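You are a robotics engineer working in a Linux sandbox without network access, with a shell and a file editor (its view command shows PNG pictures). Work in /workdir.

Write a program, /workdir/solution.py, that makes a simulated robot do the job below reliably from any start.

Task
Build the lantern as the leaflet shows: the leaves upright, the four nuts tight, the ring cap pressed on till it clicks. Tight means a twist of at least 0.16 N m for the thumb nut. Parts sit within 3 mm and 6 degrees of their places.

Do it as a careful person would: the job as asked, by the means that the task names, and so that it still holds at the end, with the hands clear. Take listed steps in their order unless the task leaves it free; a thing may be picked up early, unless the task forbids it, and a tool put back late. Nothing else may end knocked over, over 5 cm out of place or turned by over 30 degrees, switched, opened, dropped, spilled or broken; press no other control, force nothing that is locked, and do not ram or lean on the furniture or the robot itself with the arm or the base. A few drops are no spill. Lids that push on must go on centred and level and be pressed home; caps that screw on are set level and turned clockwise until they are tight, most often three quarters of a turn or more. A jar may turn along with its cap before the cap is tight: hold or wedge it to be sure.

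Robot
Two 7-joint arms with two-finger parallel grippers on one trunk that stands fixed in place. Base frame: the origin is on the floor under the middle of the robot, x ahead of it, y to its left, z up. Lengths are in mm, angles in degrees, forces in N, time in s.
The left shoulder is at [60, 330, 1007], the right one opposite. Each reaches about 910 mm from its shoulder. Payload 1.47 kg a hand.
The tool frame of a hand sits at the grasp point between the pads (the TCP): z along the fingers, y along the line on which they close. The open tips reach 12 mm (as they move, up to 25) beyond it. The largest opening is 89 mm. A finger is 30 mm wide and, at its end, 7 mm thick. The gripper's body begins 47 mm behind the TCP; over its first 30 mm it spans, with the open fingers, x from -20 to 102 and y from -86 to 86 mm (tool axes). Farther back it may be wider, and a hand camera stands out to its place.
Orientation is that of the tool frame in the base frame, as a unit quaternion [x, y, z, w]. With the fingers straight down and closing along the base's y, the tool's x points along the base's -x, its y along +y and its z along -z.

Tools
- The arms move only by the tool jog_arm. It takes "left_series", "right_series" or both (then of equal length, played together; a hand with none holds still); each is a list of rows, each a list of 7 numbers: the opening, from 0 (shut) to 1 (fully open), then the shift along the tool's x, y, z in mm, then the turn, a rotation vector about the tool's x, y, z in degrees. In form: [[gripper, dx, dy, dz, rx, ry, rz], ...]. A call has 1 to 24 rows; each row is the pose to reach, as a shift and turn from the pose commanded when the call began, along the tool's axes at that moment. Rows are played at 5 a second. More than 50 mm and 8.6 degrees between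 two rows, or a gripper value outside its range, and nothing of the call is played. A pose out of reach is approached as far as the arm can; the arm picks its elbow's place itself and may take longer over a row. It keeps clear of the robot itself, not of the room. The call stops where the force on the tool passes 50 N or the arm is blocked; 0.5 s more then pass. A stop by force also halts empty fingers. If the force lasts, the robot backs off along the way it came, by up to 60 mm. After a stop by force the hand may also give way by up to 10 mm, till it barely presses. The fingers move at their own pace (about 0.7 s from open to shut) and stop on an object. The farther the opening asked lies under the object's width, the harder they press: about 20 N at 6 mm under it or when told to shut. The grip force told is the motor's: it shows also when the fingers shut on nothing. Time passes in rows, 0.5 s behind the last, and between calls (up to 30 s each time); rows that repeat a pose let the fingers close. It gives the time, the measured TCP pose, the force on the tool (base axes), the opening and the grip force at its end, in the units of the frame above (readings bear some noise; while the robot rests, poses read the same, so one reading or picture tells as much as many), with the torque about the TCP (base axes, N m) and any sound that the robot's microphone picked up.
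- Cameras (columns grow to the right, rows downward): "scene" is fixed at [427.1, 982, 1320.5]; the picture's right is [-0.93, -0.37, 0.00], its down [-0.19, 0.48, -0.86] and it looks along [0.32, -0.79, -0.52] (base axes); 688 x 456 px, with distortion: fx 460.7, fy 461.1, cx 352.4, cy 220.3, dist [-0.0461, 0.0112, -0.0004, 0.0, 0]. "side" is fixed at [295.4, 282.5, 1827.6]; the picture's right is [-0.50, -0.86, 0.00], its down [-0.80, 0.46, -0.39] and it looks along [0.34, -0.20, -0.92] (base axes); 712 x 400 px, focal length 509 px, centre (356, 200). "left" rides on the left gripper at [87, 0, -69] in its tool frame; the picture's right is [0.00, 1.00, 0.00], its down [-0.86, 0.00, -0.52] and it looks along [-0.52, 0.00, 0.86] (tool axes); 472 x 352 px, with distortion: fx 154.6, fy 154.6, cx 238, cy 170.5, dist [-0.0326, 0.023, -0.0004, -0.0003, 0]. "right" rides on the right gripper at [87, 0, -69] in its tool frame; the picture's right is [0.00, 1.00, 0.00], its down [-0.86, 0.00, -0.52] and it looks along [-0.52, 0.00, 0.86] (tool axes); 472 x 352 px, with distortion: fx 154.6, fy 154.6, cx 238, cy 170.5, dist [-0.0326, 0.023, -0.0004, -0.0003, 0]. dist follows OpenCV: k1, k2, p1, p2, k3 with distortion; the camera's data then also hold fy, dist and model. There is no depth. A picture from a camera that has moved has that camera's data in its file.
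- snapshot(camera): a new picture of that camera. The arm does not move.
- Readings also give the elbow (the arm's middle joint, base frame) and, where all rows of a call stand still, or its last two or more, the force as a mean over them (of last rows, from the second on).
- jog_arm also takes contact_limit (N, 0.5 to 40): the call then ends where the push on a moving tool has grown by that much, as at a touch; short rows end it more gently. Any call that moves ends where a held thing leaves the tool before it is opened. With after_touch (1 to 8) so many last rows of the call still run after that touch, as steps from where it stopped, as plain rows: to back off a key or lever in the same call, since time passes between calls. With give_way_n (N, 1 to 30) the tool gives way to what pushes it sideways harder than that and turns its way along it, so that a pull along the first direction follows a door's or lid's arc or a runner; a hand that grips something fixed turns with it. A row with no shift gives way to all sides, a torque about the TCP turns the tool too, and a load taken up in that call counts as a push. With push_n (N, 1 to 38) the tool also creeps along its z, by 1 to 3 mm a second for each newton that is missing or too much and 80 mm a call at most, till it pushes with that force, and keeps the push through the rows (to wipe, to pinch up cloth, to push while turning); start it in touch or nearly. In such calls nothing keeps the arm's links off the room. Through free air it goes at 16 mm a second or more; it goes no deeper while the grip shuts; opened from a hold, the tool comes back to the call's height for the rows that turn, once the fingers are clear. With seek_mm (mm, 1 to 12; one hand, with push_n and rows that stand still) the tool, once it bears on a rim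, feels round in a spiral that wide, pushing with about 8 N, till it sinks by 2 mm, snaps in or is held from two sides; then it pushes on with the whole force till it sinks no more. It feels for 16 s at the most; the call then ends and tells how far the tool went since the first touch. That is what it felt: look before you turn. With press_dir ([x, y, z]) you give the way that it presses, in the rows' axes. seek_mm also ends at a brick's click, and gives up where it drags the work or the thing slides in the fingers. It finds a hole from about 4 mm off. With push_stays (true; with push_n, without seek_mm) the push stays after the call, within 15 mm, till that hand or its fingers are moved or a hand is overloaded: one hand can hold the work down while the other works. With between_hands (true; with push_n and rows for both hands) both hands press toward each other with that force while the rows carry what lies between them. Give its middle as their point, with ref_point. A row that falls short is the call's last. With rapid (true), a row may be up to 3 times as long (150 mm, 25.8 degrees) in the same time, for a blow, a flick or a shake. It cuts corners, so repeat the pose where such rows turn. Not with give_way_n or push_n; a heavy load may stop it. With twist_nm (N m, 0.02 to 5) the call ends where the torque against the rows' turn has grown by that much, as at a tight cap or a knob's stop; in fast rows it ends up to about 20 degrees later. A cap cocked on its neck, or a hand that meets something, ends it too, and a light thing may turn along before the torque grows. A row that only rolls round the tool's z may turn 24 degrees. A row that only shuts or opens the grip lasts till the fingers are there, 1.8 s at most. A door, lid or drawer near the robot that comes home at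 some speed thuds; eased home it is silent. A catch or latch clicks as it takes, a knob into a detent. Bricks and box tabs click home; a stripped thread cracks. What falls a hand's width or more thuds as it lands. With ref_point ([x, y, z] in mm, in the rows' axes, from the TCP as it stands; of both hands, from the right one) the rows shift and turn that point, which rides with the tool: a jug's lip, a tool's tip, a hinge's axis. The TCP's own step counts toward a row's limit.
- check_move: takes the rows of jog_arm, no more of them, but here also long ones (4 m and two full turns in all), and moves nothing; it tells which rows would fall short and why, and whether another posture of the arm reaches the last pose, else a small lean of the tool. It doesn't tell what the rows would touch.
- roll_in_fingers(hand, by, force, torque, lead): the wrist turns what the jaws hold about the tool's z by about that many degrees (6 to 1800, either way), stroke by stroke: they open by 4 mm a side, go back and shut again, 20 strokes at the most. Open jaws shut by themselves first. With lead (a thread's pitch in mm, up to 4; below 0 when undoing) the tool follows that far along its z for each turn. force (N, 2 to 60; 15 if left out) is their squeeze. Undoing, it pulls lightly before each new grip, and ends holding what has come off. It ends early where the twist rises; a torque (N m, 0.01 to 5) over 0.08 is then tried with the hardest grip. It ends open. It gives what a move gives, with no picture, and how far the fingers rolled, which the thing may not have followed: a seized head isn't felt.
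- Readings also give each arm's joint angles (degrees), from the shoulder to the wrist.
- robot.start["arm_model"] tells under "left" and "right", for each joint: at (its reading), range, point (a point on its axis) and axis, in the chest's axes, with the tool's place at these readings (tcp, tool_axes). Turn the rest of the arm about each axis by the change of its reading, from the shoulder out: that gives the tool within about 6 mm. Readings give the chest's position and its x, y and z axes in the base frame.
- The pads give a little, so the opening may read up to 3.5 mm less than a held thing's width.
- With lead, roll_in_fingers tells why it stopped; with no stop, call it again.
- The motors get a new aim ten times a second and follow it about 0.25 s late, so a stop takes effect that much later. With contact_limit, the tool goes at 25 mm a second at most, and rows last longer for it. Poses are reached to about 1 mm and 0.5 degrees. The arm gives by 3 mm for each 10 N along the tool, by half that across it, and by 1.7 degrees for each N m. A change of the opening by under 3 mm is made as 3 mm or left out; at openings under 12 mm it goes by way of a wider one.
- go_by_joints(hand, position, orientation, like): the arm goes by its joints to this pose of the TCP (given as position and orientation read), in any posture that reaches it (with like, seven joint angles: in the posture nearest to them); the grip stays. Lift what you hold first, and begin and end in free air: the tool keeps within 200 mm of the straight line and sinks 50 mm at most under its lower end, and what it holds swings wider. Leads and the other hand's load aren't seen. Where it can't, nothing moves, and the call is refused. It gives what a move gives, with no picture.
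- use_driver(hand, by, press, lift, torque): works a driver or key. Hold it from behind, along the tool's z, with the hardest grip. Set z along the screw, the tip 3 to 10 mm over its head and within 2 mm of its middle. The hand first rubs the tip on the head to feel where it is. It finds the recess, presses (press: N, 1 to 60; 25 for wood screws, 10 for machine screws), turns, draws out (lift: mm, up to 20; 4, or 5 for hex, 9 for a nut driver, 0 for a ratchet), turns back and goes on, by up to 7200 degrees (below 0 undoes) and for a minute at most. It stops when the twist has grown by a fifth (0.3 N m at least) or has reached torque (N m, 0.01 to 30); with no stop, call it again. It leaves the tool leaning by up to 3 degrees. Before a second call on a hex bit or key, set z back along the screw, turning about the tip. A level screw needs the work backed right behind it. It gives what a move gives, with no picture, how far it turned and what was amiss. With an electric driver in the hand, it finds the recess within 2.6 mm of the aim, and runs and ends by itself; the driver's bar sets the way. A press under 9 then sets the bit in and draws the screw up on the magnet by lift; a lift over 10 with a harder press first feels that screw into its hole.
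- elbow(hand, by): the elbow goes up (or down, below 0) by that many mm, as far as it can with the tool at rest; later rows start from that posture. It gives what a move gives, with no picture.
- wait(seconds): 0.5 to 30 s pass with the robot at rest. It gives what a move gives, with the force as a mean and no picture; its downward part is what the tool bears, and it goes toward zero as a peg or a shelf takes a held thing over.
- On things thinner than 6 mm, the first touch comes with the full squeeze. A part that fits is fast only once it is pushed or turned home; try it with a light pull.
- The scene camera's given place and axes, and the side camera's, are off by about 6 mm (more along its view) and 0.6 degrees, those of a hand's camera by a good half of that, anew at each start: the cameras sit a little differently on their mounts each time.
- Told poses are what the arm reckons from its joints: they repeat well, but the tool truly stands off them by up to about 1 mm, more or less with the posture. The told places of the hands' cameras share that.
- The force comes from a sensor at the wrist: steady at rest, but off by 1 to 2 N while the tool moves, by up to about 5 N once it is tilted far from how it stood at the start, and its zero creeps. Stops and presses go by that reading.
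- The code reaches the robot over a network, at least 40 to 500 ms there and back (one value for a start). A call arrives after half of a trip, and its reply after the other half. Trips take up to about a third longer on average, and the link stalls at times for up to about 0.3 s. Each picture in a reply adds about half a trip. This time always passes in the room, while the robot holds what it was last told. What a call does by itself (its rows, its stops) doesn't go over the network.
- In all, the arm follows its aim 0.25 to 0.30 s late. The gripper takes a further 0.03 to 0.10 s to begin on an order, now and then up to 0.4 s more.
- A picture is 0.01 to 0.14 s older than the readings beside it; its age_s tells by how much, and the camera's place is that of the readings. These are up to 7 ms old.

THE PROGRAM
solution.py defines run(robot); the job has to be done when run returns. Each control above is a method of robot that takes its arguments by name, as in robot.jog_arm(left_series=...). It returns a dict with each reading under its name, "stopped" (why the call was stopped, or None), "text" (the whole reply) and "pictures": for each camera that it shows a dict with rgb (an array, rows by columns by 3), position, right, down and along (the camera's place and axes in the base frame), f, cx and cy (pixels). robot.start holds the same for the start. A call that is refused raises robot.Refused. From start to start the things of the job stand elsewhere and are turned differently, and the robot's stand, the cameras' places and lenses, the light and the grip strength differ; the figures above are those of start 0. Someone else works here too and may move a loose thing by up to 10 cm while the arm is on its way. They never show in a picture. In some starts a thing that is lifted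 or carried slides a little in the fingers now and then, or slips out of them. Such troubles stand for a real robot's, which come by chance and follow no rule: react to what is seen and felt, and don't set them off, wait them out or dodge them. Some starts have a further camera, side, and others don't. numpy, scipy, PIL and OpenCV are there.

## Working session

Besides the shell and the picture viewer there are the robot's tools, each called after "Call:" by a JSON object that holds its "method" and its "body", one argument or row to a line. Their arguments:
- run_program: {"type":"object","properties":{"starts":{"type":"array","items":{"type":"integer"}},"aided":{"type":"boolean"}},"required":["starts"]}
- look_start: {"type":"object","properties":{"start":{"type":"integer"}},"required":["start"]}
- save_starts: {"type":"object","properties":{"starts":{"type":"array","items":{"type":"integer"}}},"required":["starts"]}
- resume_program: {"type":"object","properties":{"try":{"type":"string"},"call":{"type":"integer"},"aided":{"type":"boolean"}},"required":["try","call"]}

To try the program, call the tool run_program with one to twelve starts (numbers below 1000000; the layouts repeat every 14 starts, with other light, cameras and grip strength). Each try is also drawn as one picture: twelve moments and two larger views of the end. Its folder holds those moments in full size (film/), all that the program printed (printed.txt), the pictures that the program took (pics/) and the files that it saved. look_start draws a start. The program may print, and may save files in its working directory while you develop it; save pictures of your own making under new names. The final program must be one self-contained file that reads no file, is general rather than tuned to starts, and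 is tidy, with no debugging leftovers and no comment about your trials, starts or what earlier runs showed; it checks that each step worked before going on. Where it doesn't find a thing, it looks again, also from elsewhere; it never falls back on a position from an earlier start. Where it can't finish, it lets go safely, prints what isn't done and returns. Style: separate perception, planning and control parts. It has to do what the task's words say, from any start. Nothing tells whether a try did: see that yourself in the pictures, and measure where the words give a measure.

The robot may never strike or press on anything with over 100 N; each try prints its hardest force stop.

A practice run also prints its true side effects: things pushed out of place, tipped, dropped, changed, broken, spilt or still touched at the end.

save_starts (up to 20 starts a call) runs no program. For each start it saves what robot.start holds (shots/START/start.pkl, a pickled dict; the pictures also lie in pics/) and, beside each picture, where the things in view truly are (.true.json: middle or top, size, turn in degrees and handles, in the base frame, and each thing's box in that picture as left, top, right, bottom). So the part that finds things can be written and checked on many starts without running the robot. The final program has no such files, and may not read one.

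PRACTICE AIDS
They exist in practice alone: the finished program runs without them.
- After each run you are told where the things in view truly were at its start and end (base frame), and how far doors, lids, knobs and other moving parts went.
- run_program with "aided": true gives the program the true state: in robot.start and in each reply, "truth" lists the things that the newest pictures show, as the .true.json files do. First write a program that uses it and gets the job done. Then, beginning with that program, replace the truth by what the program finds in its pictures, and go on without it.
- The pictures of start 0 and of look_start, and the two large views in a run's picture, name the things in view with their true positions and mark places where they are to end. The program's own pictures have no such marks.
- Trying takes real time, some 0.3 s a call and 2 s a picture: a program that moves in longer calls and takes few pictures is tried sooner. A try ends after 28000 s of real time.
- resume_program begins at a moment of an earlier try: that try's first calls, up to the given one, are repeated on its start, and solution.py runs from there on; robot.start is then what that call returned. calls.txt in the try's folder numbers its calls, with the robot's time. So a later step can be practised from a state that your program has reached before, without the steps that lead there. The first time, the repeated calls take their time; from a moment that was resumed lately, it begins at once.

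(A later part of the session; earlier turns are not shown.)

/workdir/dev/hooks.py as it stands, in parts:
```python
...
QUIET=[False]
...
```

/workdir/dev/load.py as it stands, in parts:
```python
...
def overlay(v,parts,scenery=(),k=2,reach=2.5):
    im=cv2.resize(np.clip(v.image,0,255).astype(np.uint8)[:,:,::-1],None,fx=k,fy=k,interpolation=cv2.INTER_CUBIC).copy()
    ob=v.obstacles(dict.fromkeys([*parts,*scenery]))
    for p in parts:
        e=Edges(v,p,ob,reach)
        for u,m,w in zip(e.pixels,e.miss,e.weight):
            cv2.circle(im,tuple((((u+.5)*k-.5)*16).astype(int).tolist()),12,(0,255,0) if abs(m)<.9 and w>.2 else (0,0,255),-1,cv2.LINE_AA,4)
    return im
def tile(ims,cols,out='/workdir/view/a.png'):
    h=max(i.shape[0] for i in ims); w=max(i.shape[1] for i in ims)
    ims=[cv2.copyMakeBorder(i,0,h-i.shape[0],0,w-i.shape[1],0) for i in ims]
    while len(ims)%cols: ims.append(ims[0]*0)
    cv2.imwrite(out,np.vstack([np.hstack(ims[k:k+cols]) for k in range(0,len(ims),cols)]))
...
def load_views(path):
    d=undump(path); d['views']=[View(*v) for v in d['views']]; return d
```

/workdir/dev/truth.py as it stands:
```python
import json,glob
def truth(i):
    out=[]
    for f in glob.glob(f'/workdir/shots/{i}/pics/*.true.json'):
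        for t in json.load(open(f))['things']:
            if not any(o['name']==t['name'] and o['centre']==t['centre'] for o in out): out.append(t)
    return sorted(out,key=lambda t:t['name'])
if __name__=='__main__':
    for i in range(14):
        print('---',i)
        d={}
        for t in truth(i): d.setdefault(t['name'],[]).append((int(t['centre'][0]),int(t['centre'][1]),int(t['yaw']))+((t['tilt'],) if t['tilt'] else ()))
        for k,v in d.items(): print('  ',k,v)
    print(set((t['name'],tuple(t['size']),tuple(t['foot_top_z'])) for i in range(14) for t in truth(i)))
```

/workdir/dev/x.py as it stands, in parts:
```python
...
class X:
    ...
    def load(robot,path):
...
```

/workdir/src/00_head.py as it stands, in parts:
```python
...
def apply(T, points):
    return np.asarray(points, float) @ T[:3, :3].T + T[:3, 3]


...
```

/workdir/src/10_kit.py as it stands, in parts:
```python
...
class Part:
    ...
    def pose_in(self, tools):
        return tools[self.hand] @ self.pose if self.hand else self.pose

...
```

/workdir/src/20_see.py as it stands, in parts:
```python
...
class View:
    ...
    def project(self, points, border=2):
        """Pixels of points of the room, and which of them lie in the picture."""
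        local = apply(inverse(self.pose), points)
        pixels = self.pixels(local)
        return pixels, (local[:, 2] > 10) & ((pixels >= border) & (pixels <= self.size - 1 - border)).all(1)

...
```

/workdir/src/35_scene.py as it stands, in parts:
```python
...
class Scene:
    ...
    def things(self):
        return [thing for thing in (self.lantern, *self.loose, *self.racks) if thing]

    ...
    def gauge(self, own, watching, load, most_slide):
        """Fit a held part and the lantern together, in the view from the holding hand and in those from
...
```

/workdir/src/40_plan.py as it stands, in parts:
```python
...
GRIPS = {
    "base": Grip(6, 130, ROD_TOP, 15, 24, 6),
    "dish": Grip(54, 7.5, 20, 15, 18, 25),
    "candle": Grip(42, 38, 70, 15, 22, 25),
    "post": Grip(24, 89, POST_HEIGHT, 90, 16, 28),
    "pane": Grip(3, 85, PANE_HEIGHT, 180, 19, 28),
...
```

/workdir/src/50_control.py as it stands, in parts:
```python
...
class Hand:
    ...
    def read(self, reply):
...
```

```bash
cd /workdir && python3 dev/sum.py 016 | cut -c1-1500
```

```text
# 016_start10 |disL 0v |nutL 0v |TOWL0 |disL 2s 0 |canL 2 leads [0.83 1.   0.22 1.  ] |posR 28s 0 |posR24 0 v019:seen0.31 |posR24 0 |posR36 6s 1 |panL 0 |panL 1 |panL 2 |panL 0 |rooL12 -1 |nutR 0 T22 |nutL 0 T22 |nutL 4 0s 0 T22 |nutR12 0v |nutL 4 0s 1 T22 |capL 6s 5s 1 snap0.6
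# 016_start12 |nutR 0v |TOWL0 |disL30 0v |disL 0 |canL 0 |posR 0 |posR 60s 0 |posR24 24s 4 0s 0 |posR12 30s 0 v025:seen0.25 |panL 120 120 0 |panL 1 |panL 3 |panL !off 119 119 119 120 0s 0 |rooR 19 19 18s 16 0 !off |nutR 0s 0 T23 |nutL 1 T22 |nutR36 !off 0v |nutR 0 T22 |nutR48 0v |nutL 4s 2s 1s 1 !off T22 |capL12 4s 0 snap-0.3 !off
# 016_start13 |disL 1v |nutL6 1v |nutL 0v |nutL 0v |TOWL24 ?pane0.43 |TOWL6 |disL 0s 1s 1 |canL 1 |posR 70s 44s 3s 2 0 |posR 56s 0 !off |posR24 35s 5s 0 |posR30 !off 28s 0 v029:seen0.34 |panL6 1 |panL6 1 |panL12 9s 1 |panL12 55s 29s 1 |rooR12 18s 0 |nutL 1 0 T22 |nutR 5 6 5 1s 1 T22 |nutL 1s 1 T25 !!(c16 v050 Trouble('there is no way to bring the nut to its place')) |nutL 0s 0 T22 |capL 0 snap-0.3
# 016_start14 |nutL 0v |nutL 0v |canL 0v |TOWL18 |disL 3s 1 0 !off |canL 0 |posR6 v016:g3(-0,-13,0°|80,79) 8s 1 |posR 143 0 |posR30 5 1s 0 |posR30 0s 0 v026:seen0.30 !off !off |panL 1 |panL !off 82s 22s -1s -1 |panL !off v034:g3(-1,-9,0°|85,63) 1 |panL 1 |rooR12 !LOST r t 1112.0 [ 636.3 -132.1 916.4] d [ 0.58 0.16 -0.03] F [-1.5 0.1 !!(c12 v039 Trouble('the roof has left the fingers')) |rooR12 0 |nutL 4 5 4 0 T22 |nutL 4s 4 5 4 0s 0 T23 |nutR 4 6 6 4 1 T22 |nutL30 !LOST l t 1991.8 [846.3 216.1 971.8] d [ 0.2 -0.42 -0.8 ] F [ 0.1 -0.4  !!(c17 v050 Trouble('the nut has left the fingers')) |nutL30 !LOST l t 2070.8 [850.3 221.1 796.9] d [-0.19 -0.33 -0.1 ] F [ 0.3 -0.1 !!(c18 v052 Trouble('the nut has left the fingers')) |nutL30 0v |nutL 4s 2s 1 T22 |capL 0 snap-0.7
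# 016_start17 |disL 0v |nutR 0v |nutL 0v |canL 0v |TOWL6 ?pane0.44 |disL 1 0 |canL 0 |posR 0 |posR 0 |posR18 0 !off |posR12 4 5 5s 2 0 !off |panL 0 |panL 0 |panL 0 |panL 0 |rooR 19s 0 !off |nutL 3 0s 0 T22 |nutR 1s 1 T22 |nutR 0 T22 |nutL ?nut0.47 4 5 4s 4 0 T22 |capL 3 0 snap0.2
# 016_start21 |TOWR0 |disL18 0v |disL 0 |canL6 1v |canL 0 !off |posR 39s 2s 2 0 |posR 46s 30s 0 |posR 143s 66s 30s 1 |posR6 8s 0 |panL !off 0 !off |panL 1 |panL12 !off 1 !off |panL12 0 !off |rooR42 !off !move failed r t 1137.6 [834.6 -40.4 826.4] d [ -5. 0.1 -22.3] F [ 2.3  !!(c12 v038 Trouble("the right hand didn't get where it was sent (None)")) 21v |rooR42 !off !off v041:g1(1,-6,0°|69,57) 1 |nutL 0 T22 |nutL 1s 0 T22 |nutL 2s 0 T22 |nutR 0s 1 T22 |capL 0 snap-0.6
# 016_start23 |nutL 0v |TOWL0 |disL 4 4 3 1 0 |canL 0 |posR6 143 87s 40s 4s 1 |posR24 145 147 143s 40s 3 1 v018:seen0.34 |posR30 !off 5s 2 0 !off |posR42 1 |panL 5s 0 |panL 119 119 35s -1 |panL !off ?pane0.46 55s 3s 0 |panL -1 |rooR18 0 0 |nutL ?nut0.00 !!(c13 v040 Trouble("the nut isn't where it was")) ?nut0.00 |nutL 6 6 5 2 1s 1 T22 |nutR 5 6 6 6s 5s 1s 1 T22 |nutL 4s 4 6 4 0 T22 |nutL 5 5 4 1 0 T22 |capL 6s 1 snap0.4
# 016_start25 |disL 0v |nutR 1v |nutL ?nut0.00 !!(c01 v004 Trouble("the nut isn't where it was")) ?nut0.00 |nutL 0v |TOWL18 |disL 2s 3s 0 |canL 0 |posR 0 |posR6 !LOST r t 615.3 [ 530.9 -160.6 939. ] d [-0.03 -0.89 0.14] F [0.4 0.2 0 !!(c06 v020 Trouble('the post has left the fingers')) !off STOCK{'post': 1} t 744.9 |posR6 81s 16s 0 |posR6 v026:g2(-0,-10,0°|53,86) 150 150 145s 83s 59s 7s 4 4s 4 3 3 3s 3s 3 98s 40s 12s 4 3s 4s 3s 3 3s 3s 3 4 3s 3 3s 3s 4s 6s 5s 6 3 3s 4s 7s 3 3s 3 3 3 3s 3s 3 3s 4s 3s 3 4s 4s 4s 3 !off 3s 4s 6 3s !off 3s !off 4s !off !!(c08 v028 Trouble("the post doesn't go into its place")) !off 15 15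 3 STOCK{'post': 1} t 1392.7 |posR6 30s 0 v033:seen0.25 !!(c10 v033 Trouble('no post is to be found')) STOCK{'post': 1} t 1630.9 !!(c11 v034 Trouble('no post is to be found')) STOCK{'post': 1} t 1769.9 !!(c12 v035 Trouble('no post is to be found')) STOCK{'post': 1} t 1907.4 !!(c13 v036 Trouble('no post is to be found'))
# 016_start29 |nutL 0v |nutR ?nut0.01 !!(c01 v003 Trouble("the nut isn't where it was")) ?nut0.00 |canL 0v |nutL6 0v |TOWL0 |disL 1 |canL 0 !off |posR6 4 4s 2 0 |posR30 145 146 147 145 126 2 0 |posR24 0 |posR42 144 146 146 144 125 -1 |panL6 !LOST l t 1022.7 [743.3 419.2 987.2] d [-0.4 -0.3 -0. ] F [-0.5 1. 1.3] !!(c09 v029 Trouble('the pane has left the fingers')) |panL12 !off 0 |panL6 !off 119 120 119 119 119 120 119 119 120 58s 1 |panL12 116 29s 3s 0 !!(c13 v040 Trouble('there is no way to bring the pane to its place')) ?pane0.19 !!(c14 v041 Trouble('there is no way to bring the pane to its place')) ?pane0.43 !!(c15 v042 Trouble('there is no way to bring the pane to its place')) ?pane0.35 !!(c16 v043 Trouble('there is no way to bring the pane to its place'))
# 016_start30 |disL 0v |nutL 1v |nutR 0v |nutL 0v |TOWL18 ?pane0.43 |disL ?dish0.00 !!(c02 v008 Trouble("the dish isn't where it was")) ?dish0.00 |disL 0s 0 |canL 0 |posR 35s 0 |posR v022:g0(-2,-0,0°|35,80) 158 158 158 158 158 158 158 v023:g4(-0,-17,0°|45,82) 140 140 140 140 140 140 140 140 140 140 140 140 140 140 140 140 140 140 140 141 140 140 120 115 106s 108 75s 63s 9s -4 !!(c06 v024 Trouble("the post doesn't go into its place")) !off v025:g0(-2,-0,0°|55,0) 6 6 6 6 6 6 6 6 6 6 6 6 6 6 6 6 6 6 6 !!(c07 v025 Trouble("the post doesn't go back into its rack")) v026:g0(0,0,-0°|54,0) 6 6 6 6 6 6 6 6 6 6 6 6 6 6 6 6 6 6 6 !!(c08 v026 Trouble("the post doesn't go back into its rack")) v027:g0(-1,0,-0°|55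,0) 6 6 6 6 6 6 6 6 6 6 6 6 6 6 6 6 6 6 6 !!(c09 v027 Trouble("the post doesn't go back into its rack")) !move failed l t 1347.0 [ 641.9 -164.5 1050.9] d [-1.15 -0.27 1.1 ] F [
# 016_start32 |disL ?dish0.04 !!(c01 v002 Trouble("the dish isn't where it was")) ?dish0.07 |nutL 0v |nutL 0v |disL 0v |TOWL18 |disL 2s 2 |canL 0 |posR 13s -1 !off |posR v021:g0(-0,-0,0°|40,83) 143 44s 1 |posR12 20s 1 0 v025:seen0.33 |posR18 125s 126 0s 0 |panL 1 |panL 0 |panL 0 |panL 1 |rooR 0 |nutL 5 6 5 4 1 T22 |nutL 5 6 5s 5 4s 1 T22 |nutR 4 6 6 4s 4 0 T22 |nutR12 0v |nutL 5 6 5s 4s 1s 1 T22 |capL 1s 0 snap0.0
# 016_start36 |disL ?dish0.02 !!(c01 v002 Trouble("the dish isn't where it was")) ?pane0.47 ?dish0.02 |nutL12 1v |nutR 1v |nutL -1v |disL 0v |TOWL30 |TOWL0 |disL 2s 0s 0 |canL v017:g1(0,-5,-0°|76,81) 0 !off |posR6 90s 17s 0 |posR 14s 0 |posR30 129 5s 5 3 5s 5 3 5s 5 3 3s 3 3 3 3s 3 6 3 5s 3 3s 3 3s 3 3 3 3s 3s 3 5 3 5s 3 4s 4s 7 3 3s 3s 3 3 3 3s 3s 3 5s 6s 8s 7s 7s 3s 4s 4s 3s 5s 8s 6s 3s !!(c07 v029 Trouble("the post doesn't go into its place")) v030:g0(0,-0,-0°|72,0) 15 15 15 15 15 15 15 15 15 15 15 15 15 15 15 15 15 15 15 !!(c08 v030 Trouble("the post doesn't go back into its rack")) !off v031:g0(0,-0,-0°|71,0) 3 |posR30 v034:g0(-0,-0,-0°|38,57) 154 154 154 154 154 154 155 v035:g0(0,0,0°|38,50) 155 155 155 155 154 155 155 v036:g0(-0,0,0°|48,50) 155 155 155 155 155 155 155 155 155 155 155 155 155 155 155 155 155 155 155 !!(c09 v036 Trouble("the post doesn't go into its place")) !off v037:g1(1,-1,2°|65,0) 12 12 12 12 12 12 12 12 12 12 12 12 0 |posR30 43s 0 |posR24 0 v044:seen0.25 !off |panL6 ?pane0.44 0 |panL6 0 |panL6 v052:g1(2,-4,1°|88,66) 2 |panL12 0 |rooR12 0 |nutL 0s 0 T23 |nutR 0 T22 |nutL 2s 0 T22 |nutR30 0v |nutL 2s 0 !off T22 |capL 0 snap0.1
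```

```bash
cd /workdir && cat dev/test_gauge.py dev/gv.py; grep -A1 -E "v0(22|23|24|25) gauge" runs/016_start30/log.txt | cut -c1-330;  grep -A1 -E "v0(2[6-9]|3[4-7]) gauge" runs/016_start36/log.txt | cut -c1-330; grep -A1 -E "v0(26|27|28) gauge" runs/016_start25/log.txt | cut -c1-330
```

```text
exec(open('/workdir/dev/load.py').read())
QUIET[0]=True
def rebuild(sc):
    for p in sc.loose: p.shape=SHAPES[p.kind]
rows={}
for run in sys.argv[2:]:
    fs=sorted(glob.glob(f'/workdir/runs/{run}/v*.pkl'))
    for prev,f in zip(fs,fs[1:]):
        kind=f.split('_')[-1][:-4]
        if '_gauge_' not in f or '_pre_' not in prev or (sys.argv[1]!='all' and kind not in sys.argv[1]): continue
        d=load_views(f); sc,vs,p=d['scene'],d['views'],d['part']; rebuild(sc)
        L=open(f'/workdir/runs/{run}/log.txt').read()
        if run<'014':
            sh=L[:L.index('  '+f.split('/')[-1][:4]+' ')].split('  shut')[-1]; dd=np.array(sh.split('d [')[1].split(']')[0].split(),float)
            dd=load_views(prev)['views'][0].tools[p.hand][:3,:3].T@dd; p.pose=shifted(p.pose,-dd*(1,0,1))
        st=p.pose; t0=time.time()
        b=sc.gauge(vs[0],vs[1:],p,GRIPS[kind].top-GRIPS[kind].tip_height); T=p.pose_in(vs[0].tools); rs=[{'truth':t} for t in d['truth']]
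        c=apply(T,(0,0,p.shape.height/2)); t=truth_of(rs,kind,c); tb=truth_of(rs,'base',c)
        if not t or np.linalg.norm(c-t['centre'])>60: continue
        e=c-t['centre']; eb=(sc.lantern.pose[:3,3]-tb['centre'])*(1,1,0) if tb else 0*e
        R=turn((0,0,heading_of(vs[0].tools[p.hand]))); rel=R.T@(e-eb); tr=np.array(sc.trials)
        ch=p6(inverse(p.own_axes())@inverse(st)@p.pose@p.own_axes())
        rows.setdefault(kind,[]).append(rel)
        print(run[9:],f.split('/')[-1][1:4],kind,'t%.0f'%(180-lean_of(st)),'hyp',tr.argmax(),'moved %.1f %.1f %.1f°'%(ch[0],ch[2],ch[4]),'err',rel.round(1),'sup %.2f %.2f'%tuple(b),'lead %.2f %.2f'%(tr[0]-tr[1],tr[0]-tr[2:].max(initial=0)),'%.1fs'%(time.time()-t0))
for k,v in rows.items(): print(k,'mean',np.mean(v,0),'sd',np.std(v,0))
exec(open('/workdir/dev/load.py').read())
def crop(v,parts,scenery,centre,half=(80,110),k=3):
    im=overlay(v,parts,scenery,k); u=(v.project(np.array([centre]))[0][0]*k).astype(int)
    im=cv2.copyMakeBorder(im,600,600,600,600,0); return im[600+u[1]-half[1]*k:600+u[1]+half[1]*k,600+u[0]-half[0]*k:600+u[0]+half[0]*k]
if __name__=='__main__':
    ims=[]
    for a in sys.argv[1:]:
        run,n=a.split(':'); d=load_views(glob.glob(f'/workdir/runs/{run}/v{int(n):03d}_*')[0]); sc,vs,p=d['scene'],d['views'],d['part']
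        sc.gauge(vs[0],vs[1:],p)
        for v in vs: ims.append(crop(v,[p,sc.lantern],sc.things(),apply(p.pose_in(v.tools),(0,0,p.shape.height*0.3)),(70,95),2))
    tile(ims,6 if len(ims)>4 else 4)
  v022 gauge_post post est-true [ 1.  -2.9 11.3] yaw 0.1 tilt 5 foot 928.0 base est-true [-1.2 -1.2] yaw 0.2 tilt 0 foot 740.0
  gauge 0 part [-1.75 -0.17 -0.   -0.02  0.01  0.  ] base [ 0.13 -0.35 -0.    0.   -0.    0.06] sup [0.35 0.8 ] [0.31 0.25 0.29 0.27 0.29 0.3  0.3  0.22 0.24 0.22]
--
  v023 gauge_post post est-true [ 0.1 -1.1 11. ] yaw 0.2 tilt 5 foot 926.0 base est-true [-0.9 -1.4] yaw 0.3 tilt 0 foot 740.0
  gauge 4 part [ -0.15  -0.27 -17.38  -0.02   0.01   0.  ] base [ 0.22  0.34 -0.    0.   -0.   -0.06] sup [0.45 0.82] [0.38 0.26 0.36 0.35 0.38 0.38 0.3  0.31 0.32 0.3 ]
--
  v024 gauge_post post est-true [ 0.2 -1.4 -6.5] yaw 0.2 tilt 5 foot 944.0 base est-true [-0.9 -1. ] yaw 0.2 tilt 0 foot 740.0
  gauge 0 part [-0.08 -0.03  0.01  0.01 -0.    0.  ] base [ 0.01 -0.32 -0.    0.   -0.    0.09] sup [0.5 0.8] [0.5  0.37 0.37 0.36 0.37 0.34 0.35 0.34 0.31 0.3 ]
--
  v025 gauge_post post est-true [-1.6  1.8 -6. ] yaw 0.4 tilt 0 foot 785.0 base est-true [-0.7 -1.3] yaw 0.3 tilt 0 foot 740.0
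  gauge 0 part [-2.42 -0.09 -0.01  0.01  0.02  0.01] base [0. 0. 0. 0. 0. 0.] sup [0.55 0.  ] [0.55 0.44 0.39 0.39 0.37 0.34 0.36 0.33 0.32 0.31]
  v027 gauge_post post est-true [ 1.5 -0.1  2.8] yaw -0.2 tilt 0 foot 936.0 base est-true [0.4 0. ] yaw -0.2 tilt 0 foot 740.0
  gauge 0 part [ 0.84 -0.44 -0.01 -0.05  0.    0.01] base [-0.32 -0.63 -0.   -0.   -0.    0.34] sup [0.62 0.75] [ 0.6   0.52  0.42  0.38  0.37  0.37  0.35  0.33 -0.03 -0.03  0.01  0.   -0.    0.01 -0.03]
--
  v028 gauge_post post est-true [-0.2 -1.1  2.9] yaw -0.1 tilt 0 foot 936.0 base est-true [ 0.6 -0.6] yaw 0.1 tilt 0 foot 740.0
  gauge 0 part [-0.13 -0.22 -0.02 -0.02  0.    0.01] base [ 0.33 -0.16 -0.   -0.   -0.    0.1 ] sup [0.61 0.74] [ 0.62  0.45  0.49  0.41  0.37  0.36  0.36  0.34  0.32  0.01 -0.    0.01  0.   -0.02  0.02  0.03]
--
  v029 gauge_post post est-true [0.1 0.  2.9] yaw -0.1 tilt 0 foot 936.0 base est-true [ 1.  -0.5] yaw 0.2 tilt 0 foot 740.0
  gauge 0 part [-0.41 -0.2  -0.   -0.02  0.01  0.01] base [ 0.19  0.28 -0.   -0.   -0.   -0.08] sup [0.62 0.76] [ 0.61  0.55  0.42  0.38  0.37  0.37  0.35  0.31  0.03 -0.01  0.01  0.02 -0.03  0.04  0.08]
--
  v034 gauge_post post est-true [ 1.6 -0.2  0.4] yaw 0.5 tilt 0 foot 938.0 base est-true [-0.   0.5] yaw 0.3 tilt 0 foot 740.0
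  gauge 0 part [-0.03 -0.09 -0.01 -0.01 -0.03  0.  ] base [ 0.06  0.8  -0.   -0.   -0.    0.29] sup [0.38 0.57] [ 0.36  0.27  0.25  0.22  0.23  0.22  0.23  0.21  0.21  0.08  0.02 -0.04 -0.01  0.04  0.04  0.04 -0.01]
--
  v035 gauge_post post est-true [ 1.3 -0.3 -0.1] yaw 0.5 tilt 0 foot 938.0 base est-true [-0.5  1.1] yaw 0.6 tilt 0 foot 740.0
  gauge 0 part [ 0.34 -0.1   0.   -0.02  0.    0.  ] base [-0.47 -0.32 -0.   -0.   -0.    0.1 ] sup [0.38 0.5 ] [ 0.4   0.24  0.25  0.25  0.23  0.22  0.22  0.22  0.23  0.06  0.02 -0.04 -0.03 -0.02  0.02  0.07 -0.04]
--
  v036 gauge_post post est-true [ 0.6 -0.3 -0.1] yaw -0.0 tilt 1 foot 938.0 base est-true [-0.6  0.6] yaw 0.7 tilt 0 foot 740.0
  gauge 0 part [-0.11 -0.29  0.01 -0.04  0.03  0.01] base [-0.32 -0.19 -0.   -0.   -0.   -0.12] sup [0.48 0.5 ] [ 0.45  0.32  0.31  0.3   0.28  0.28  0.27  0.26  0.25  0.07  0.09  0.01 -0.02 -0.03  0.01  0.06  0.05]
--
  v037 gauge_post post est-true [-0.3 -0.4 -0.5] yaw 0.4 tilt 3 foot 796.0 base est-true [-0.8  0.2] yaw 0.6 tilt 0 foot 740.0
  gauge 1 part [ 1.34 -0.19 -0.73 -0.01  2.43  0.  ] base [0. 0. 0. 0. 0. 0.] sup [0.65 0.  ] [ 0.5   0.5   0.32  0.31  0.29  0.28  0.27  0.25  0.25  0.24  0.31  0.12  0.06  0.06 -0.02 -0.05  0.03  0.03]
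  v026 gauge_post post est-true [ 0.5  1.7 13.3] yaw 0.3 tilt 2 foot 925.0 base est-true [0.7 0.4] yaw -0.5 tilt 0 foot 740.0
  gauge 2 part [ -0.1    0.4  -10.18   0.05   0.02  -0.01] base [ 0.29  0.15 -0.    0.   -0.    0.36] sup [0.53 0.86] [0.43 0.3  0.47 0.44 0.47 0.44 0.4  0.39 0.39 0.38]
--
  v027 gauge_post post est-true [1.6 0.7 3.3] yaw -0.1 tilt 0 foot 936.0 base est-true [1.  0.5] yaw -0.1 tilt 0 foot 740.0
  gauge 0 part [-1.18 -0.1  -0.03 -0.    0.01  0.  ] base [ 0.49 -0.52 -0.    0.   -0.   -0.1 ] sup [0.52 0.86] [0.5  0.46 0.39 0.38 0.4  0.39 0.37 0.33 0.3 ]
--
  v028 gauge_post post est-true [1.6 1.5 3. ] yaw -0.1 tilt 0 foot 936.0 base est-true [1.4 0.8] yaw -0.2 tilt 0 foot 740.0
  gauge 0 part [-0.53 -0.1  -0.03 -0.01  0.01  0.  ] base [-0.07 -0.71 -0.    0.   -0.    0.43] sup [0.53 0.88] [0.51 0.47 0.41 0.42 0.42 0.39 0.37 0.36 0.34]
```

```bash
cd /workdir && sed -n '/== c09/,/== c10/p' runs/016_start36/log.txt | grep -v confirm | cut -c1-260 | head -40
```

```text
== c09 fit_one ('post',) t 1245.5
  off l t 1255.8 [ 421.3  430.1 1052. ] d [1.3 0.1 2. ] F [ 0.9 -0.6  1. ] M [0.1  0.14 0.02] w 64.5
  watcher 105 200 facing -8
  off l t 1273.8 [ 604.  -248.  1053.6] d [ 0.67 -0.71  4.  ] F [ 0.6 -0.9  1.1] M [ 0.22  0.09 -0.01] w 64.5
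  v031 gauge_post post est-true [ 0.3 -0.7  2.2] yaw -0.3 tilt 1 foot 792.0 base est-true [-0.1  1.8] yaw 1.1 tilt 0 foot 740.0
  gauge 0 part [ 0.08  0.04 -0.01  0.   -0.02  0.01] base [0. 0. 0. 0. 0. 0.] sup [0.71 0.  ] [ 0.72  0.6   0.69  0.67  0.62  0.61  0.61  0.64  0.69  0.68 -0.04 -0.05 -0.05 -0.03  0.01  0.06 -0.02]
  stopped r t 1287.5 [ 653.7 -454.5  866.8] d [ 0.34 -0.69  0.1 ] F [0.9 0.1 1.3] M [-0.1  -0.01 -0.06] w 23.9 stopped in row 24 (right hand): the force on the tool changed by as much as was asked; the commanded pose now lies on the row's line, as far along as
  lower h 2.7 push [-0.2  0.1  4.2] offset [0. 0. 0.]
  off l t 1304.9 [ 418.9  430.1 1047.6] d [-1.1  0.1 -2.4] F [ 1.3 -0.8  1.3] M [0.12 0.19 0.02] w 64.5
  off l t 1336.9 [637.4   9.2 970.4] d [-2.6 -0.8  0.4] F [ 1.2 -0.7  1.6] M [0.1  0.28 0.07] w 88.4
STOCK base [610.98  86.49 740.    -0.    -0.    41.3 ] {} t 1341.1
  v032 base [-0.   0.5] yaw 0.3 | roof [0.2 0.  0. ] yaw -0.1 | post [1.6 0.2 0.4] yaw -1.2 | post [ 0.3 -0.2  0.4] yaw 2.0 | pane [1.1 0.8 0.4] yaw 0.6 | pane [-0.1  0.5  0.4] yaw 0.7 | pane [0.7 1.9 0.4] yaw 0.9 | pane [0.9 1.7 0.4] yaw 1.8 | cap [-0.4  0.7 
  leads [1. 1.]
PICK post [ 658.77 -454.41] right cost 18 head -8 -> 41 tilt 30 to [692.83  81.2  757.  ]
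  v033 pre_post post est-true [ 0.5 -0.3  0.4] yaw 1.2 tilt 0 foot 746.0
  shut r t 1372.6 [ 653.9 -453.3  864.8] d [0.  0.  0.3] F [0.3 0.2 0.6] M [ 0.01  0.03 -0.04] w 23.9
  watcher 150 200 facing 41
  v034 gauge_post post est-true [ 1.6 -0.2  0.4] yaw 0.5 tilt 0 foot 938.0 base est-true [-0.   0.5] yaw 0.3 tilt 0 foot 740.0
  gauge 0 part [-0.03 -0.09 -0.01 -0.01 -0.03  0.  ] base [ 0.06  0.8  -0.   -0.   -0.    0.29] sup [0.38 0.57] [ 0.36  0.27  0.25  0.22  0.23  0.22  0.23  0.21  0.21  0.08  0.02 -0.04 -0.01  0.04  0.04  0.04 -0.01]
  stopped r t 1395.8 [ 689.4   79.1 1029.5] d [ 0.64  0.18 -0.  ] F [ 0.4  0.4 -1.3] M [-0.02 -0.01  0.02] w 23.9 stopped in row 4 (right hand): the force on the tool changed by as much as was asked; the commanded pose now lies on the row's line, as far along 
  lower h 154.4 push [-0.2  0.1  4.2] offset [0. 0. 0.]
  stopped r t 1400.2 [ 690.2   79.5 1029.6] d [0.14 0.58 0.04] F [ 0.3  1.3 -1.1] M [-0.03 -0.1  -0.03] w 23.9 stopped in row 5 (right hand): the force on the tool changed by as much as was asked; the commanded pose now lies on the row's line, as far along as 
  lower h 154.5 push [-0.3  0.3  3.9] offset [1.3 0.  0. ]
  stopped r t 1404.0 [ 690.1   80.6 1029.6] d [ 0.69  0.55 -0.06] F [-0.1  0.6 -1.5] M [-0.08 -0.04 -0.01] w 23.9 stopped in row 4 (right hand): the force on the tool changed by as much as was asked; the commanded pose now lies on the row's line, as far along 
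  lower h 154.5 push [0.3 0.8 3.7] offset [0.65 1.13 0.  ]
  stopped r t 1408.1 [ 688.6   80.7 1029.4] d [0.49 0.65 0.04] F [ 0.1  0.1 -1.4] M [ 0.05 -0.08  0.02] w 23.9 stopped in row 4 (right hand): the force on the tool changed by as much as was asked; the commanded pose now lies on the row's line, as far along as 
  lower h 154.3 push [0.1 0.3 3.9] offset [-0.65  1.13  0.  ]
  stopped r t 1412.0 [ 688.    79.3 1029.5] d [0.54 0.38 0.04] F [ 0.4  0.7 -1.2] M [-0.02 -0.07  0.01] w 23.9 stopped in row 4 (right hand): the force on the tool changed by as much as was asked; the commanded pose now lies on the row's line, as far along as 
  lower h 154.4 push [0.1 0.4 3.3] offset [-1.3  0.   0. ]
  stopped r t 1415.9 [ 688.6   78.6 1029.7] d [0.49 0.8  0.14] F [-0.3  0.7 -0.8] M [-0.08 -0.12 -0.04] w 23.9 stopped in row 4 (right hand): the force on the tool changed by as much as was asked; the commanded pose now lies on the row's line, as far along as 
  lower h 154.5 push [-0.1  0.5  4.2] offset [-0.65 -1.13  0.  ]
  stopped r t 1419.8 [ 690.3   78.4 1029.8] d [0.89 0.6  0.14] F [ 0.5  0.2 -2. ] M [-0.02 -0.01  0.03] w 23.9 stopped in row 4 (right hand): the force on the tool changed by as much as was asked; the commanded pose now lies on the row's line, as far along as 
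  lower h 154.7 push [0.9 0.4 3.6] offset [ 0.65 -1.13  0.  ]
  v035 gauge_post post est-true [ 1.3 -0.3 -0.1] yaw 0.5 tilt 0 foot 938.0 base est-true [-0.5  1.1] yaw 0.6 tilt 0 foot 740.0
  gauge 0 part [ 0.34 -0.1   0.   -0.02  0.    0.  ] base [-0.47 -0.32 -0.   -0.   -0.    0.1 ] sup [0.38 0.5 ] [ 0.4   0.24  0.25  0.25  0.23  0.22  0.22  0.22  0.23  0.06  0.02 -0.04 -0.03 -0.02  0.02  0.07 -0.04]
  stopped r t 1429.1 [ 689.    79.1 1029.9] d [0.05 0.44 0.11] F [ 0.   0.5 -1.4] M [-0.06 -0.07 -0.01] w 23.9 stopped in row 4 (right hand): the force on the tool changed by as much as was asked; the commanded pose now lies on the row's line, as far along as 
  lower h 154.8 push [0.5 0.2 3.7] offset [0. 0. 0.]
  stopped r t 1433.1 [ 690.1   79.6 1029.8] d [-0.15  0.94  0.14] F [ 0.6  1.  -1.4] M [-0.08 -0.02 -0.01] w 23.9 stopped in row 4 (right hand): the force on the tool changed by as much as was asked; the commanded pose now lies on the row's line, as far along 
  lower h 154.7 push [0.5 0.7 3.7] offset [1.3 0.  0. ]
  stopped r t 1437.0 [ 689.6   80.3 1030. ] d [-0.    0.51  0.14] F [ 0.3  0.9 -1.2] M [-0.07 -0.05 -0.01] w 23.9 stopped in row 4 (right hand): the force on the tool changed by as much as was asked; the commanded pose now lies on the row's line, as far along 
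```

```bash
cd /workdir && cat > dev/gv.py <<'E'
"""gv.py run:n ... : crops of the gauge views with the fitted outline; 'raw' as first argument leaves the outline out."""
exec(open('/workdir/dev/load.py').read())
QUIET[0]=True
def crop(v,parts,scenery,centre,half=(80,110),k=3):
    im=overlay(v,parts,scenery,k); u=(v.project(np.array([centre]))[0][0]*k).astype(int)
    im=cv2.copyMakeBorder(im,600,600,600,600,0); return im[600+u[1]-half[1]*k:600+u[1]+half[1]*k,600+u[0]-half[0]*k:600+u[0]+half[0]*k]
def vload(a):
    run,n=a.split(':'); run=run.replace('/','_start'); return load_views(glob.glob(f'/workdir/runs/{run}/v{int(n):03d}_*')[0])
if __name__=='__main__':
    ims=[]; raw=sys.argv[1]=='raw'
    for a in sys.argv[1+raw:]:
        d=vload(a); sc,vs,p=d['scene'],d['views'],d['part']
        if p.hand: sc.gauge(vs[0],vs[1:],p,GRIPS[p.kind].depth)
        for v in vs: ims.append(crop(v,[] if raw else [p,sc.lantern],sc.things(),apply(p.pose_in(v.tools),(0,0,p.shape.height*0.4)),(70,80),3))
    tile(ims,min(4,len(ims)))
E
python3 dev/gv.py 016/30:22 016/36:34 016/36:27 016/25:26
```

```text
(no output)
```

View /workdir/view/a.png

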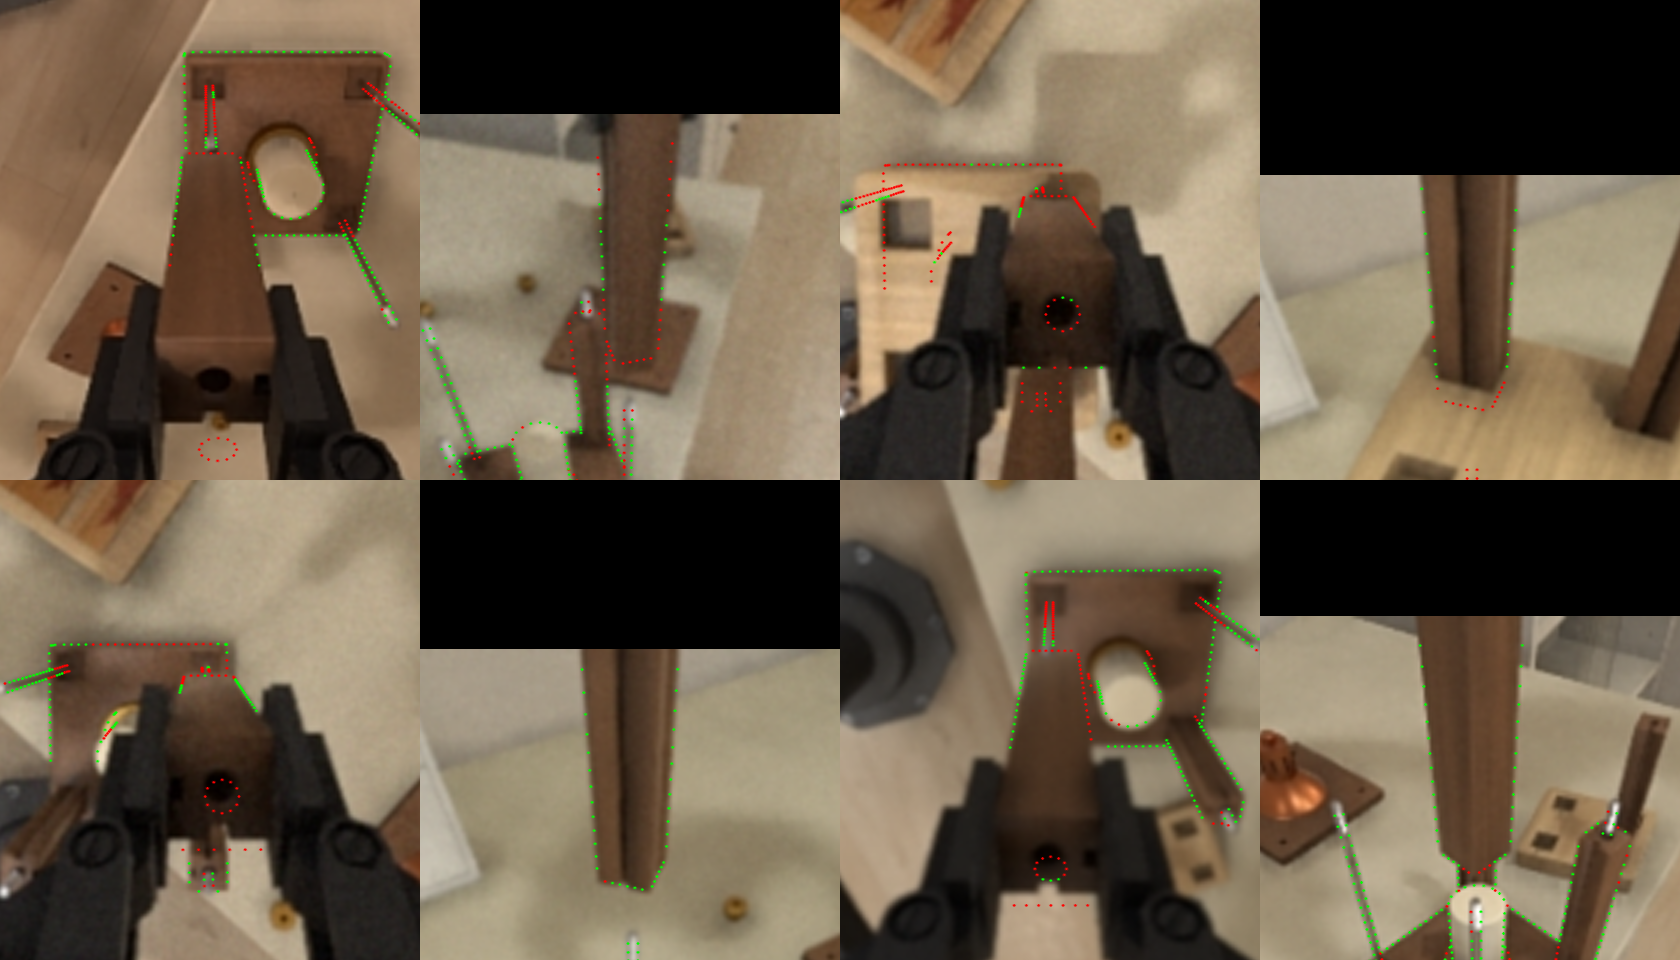

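```bash
cd /workdir && cat > dev/raw.py <<'E'
"""raw.py run:n[:view] ... : whole pictures"""
exec(open('/workdir/dev/gv.py').read().split("if __name__")[0])
ims=[]
for a in sys.argv[1:]:
    w=a.split(':'); vs=vload(':'.join(w[:2]))['views']
    for v in ([vs[int(k)] for k in w[2].split(',')] if len(w)>2 else vs):
        im=np.clip(v.image,0,255).astype(np.uint8)[:,:,::-1].copy(); cv2.putText(im,a,(3,12),0,0.45,(0,255,255)); ims.append(im)
tile(ims,min(3,len(ims)))
E
python3 dev/raw.py 016/36:33 016/36:34 016/36:37 016/36:38:2; sed -n '/== c10/,/== c11/p' runs/016_start36/log.txt | grep -v -E "confirm|stopped" | cut -c1-200 | head -24
```

```text
== c10 fit_one ('post',) t 1536.6
  off l t 1542.5 [ 418.   429.5 1050.1] d [-2.  -0.5  0.1] F [ 1.5 -0.6  1.7] M [0.1  0.24 0.03] w 88.4
  off r t 1548.9 [ 656.5 -453.4 1058. ] d [ 2.6  -0.1  -0.14] F [ 0.   0.1 -2.3] M [-0.06 -0.06  0.  ] w 23.9
  watcher 105 200 facing -8
  off l t 1564.5 [ 599.9 -247.5 1050.3] d [-3.59 -0.31  0.6 ] F [ 1.4 -0.6  1.3] M [ 0.21  0.19 -0.09] w 88.4
  v037 gauge_post post est-true [-0.3 -0.4 -0.5] yaw 0.4 tilt 3 foot 796.0 base est-true [-0.8  0.2] yaw 0.6 tilt 0 foot 740.0
  gauge 1 part [ 1.34 -0.19 -0.73 -0.01  2.43  0.  ] base [0. 0. 0. 0. 0. 0.] sup [0.65 0.  ] [ 0.5   0.5   0.32  0.31  0.29  0.28  0.27  0.25  0.25  0.24  0.31  0.12  0.06  0.06 -0.02 -0.05  0.03  0.
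  lower h 12.2 push [-0.8  0.4  4.7] offset [0. 0. 0.]
  lower h 12.2 push [-0.3  0.3  4. ] offset [1.3 0.  0. ]
  lower h 12.3 push [ 0.1 -0.3  4. ] offset [0.65 1.13 0.  ]
  lower h 12.2 push [ 0.3 -0.2  3.5] offset [-0.65  1.13  0.  ]
  lower h 12.3 push [0.2 0.3 4. ] offset [-1.3  0.   0. ]
  lower h 12.1 push [-0.1  0.3  3.7] offset [-0.65 -1.13  0.  ]
  lower h 12.2 push [-0.2 -0.3  4.4] offset [ 0.65 -1.13  0.  ]
  lower h 12.1 push [-0.6  0.2  5.1] offset [1.95 1.13 0.  ]
  lower h 12.2 push [ 0.1 -0.4  3.6] offset [0.   2.25 0.  ]
  lower h 12.1 push [ 0.1 -0.2  3.9] offset [-1.95  1.13  0.  ]
  lower h 12.3 push [-0.6 -0.1  3.8] offset [-1.95 -1.13  0.  ]
  lower h 12.3 push [-0.3  0.1  4.5] offset [-0.   -2.25  0.  ]
  lower h 0.1 push [-0.7  0.2  4. ] offset [ 1.95 -1.13  0.  ]
  off l t 1648.8 [ 422.   431.  1047.7] d [ 2.   1.  -2.3] F [ 1.2 -0.4  1.3] M [0.06 0.19 0.03] w 88.4
  off r t 1656.0 [ 619.1 -261.4  961.4] d [-0.9 -1.4 -1.6] F [ 0.1 -0.2  0.3] M [0.01 0.01 0.  ] w 88.8
  off r t 1658.3 [ 699.9 -111.   968.2] d [-0.1 -1.  -1.8] F [ 0.1 -0.4  0.7] M [0.07 0.05 0.04] w 88.8
STOCK base [611.14  86.3  740.    -0.    -0.    41.36] {} t 1687.1
```

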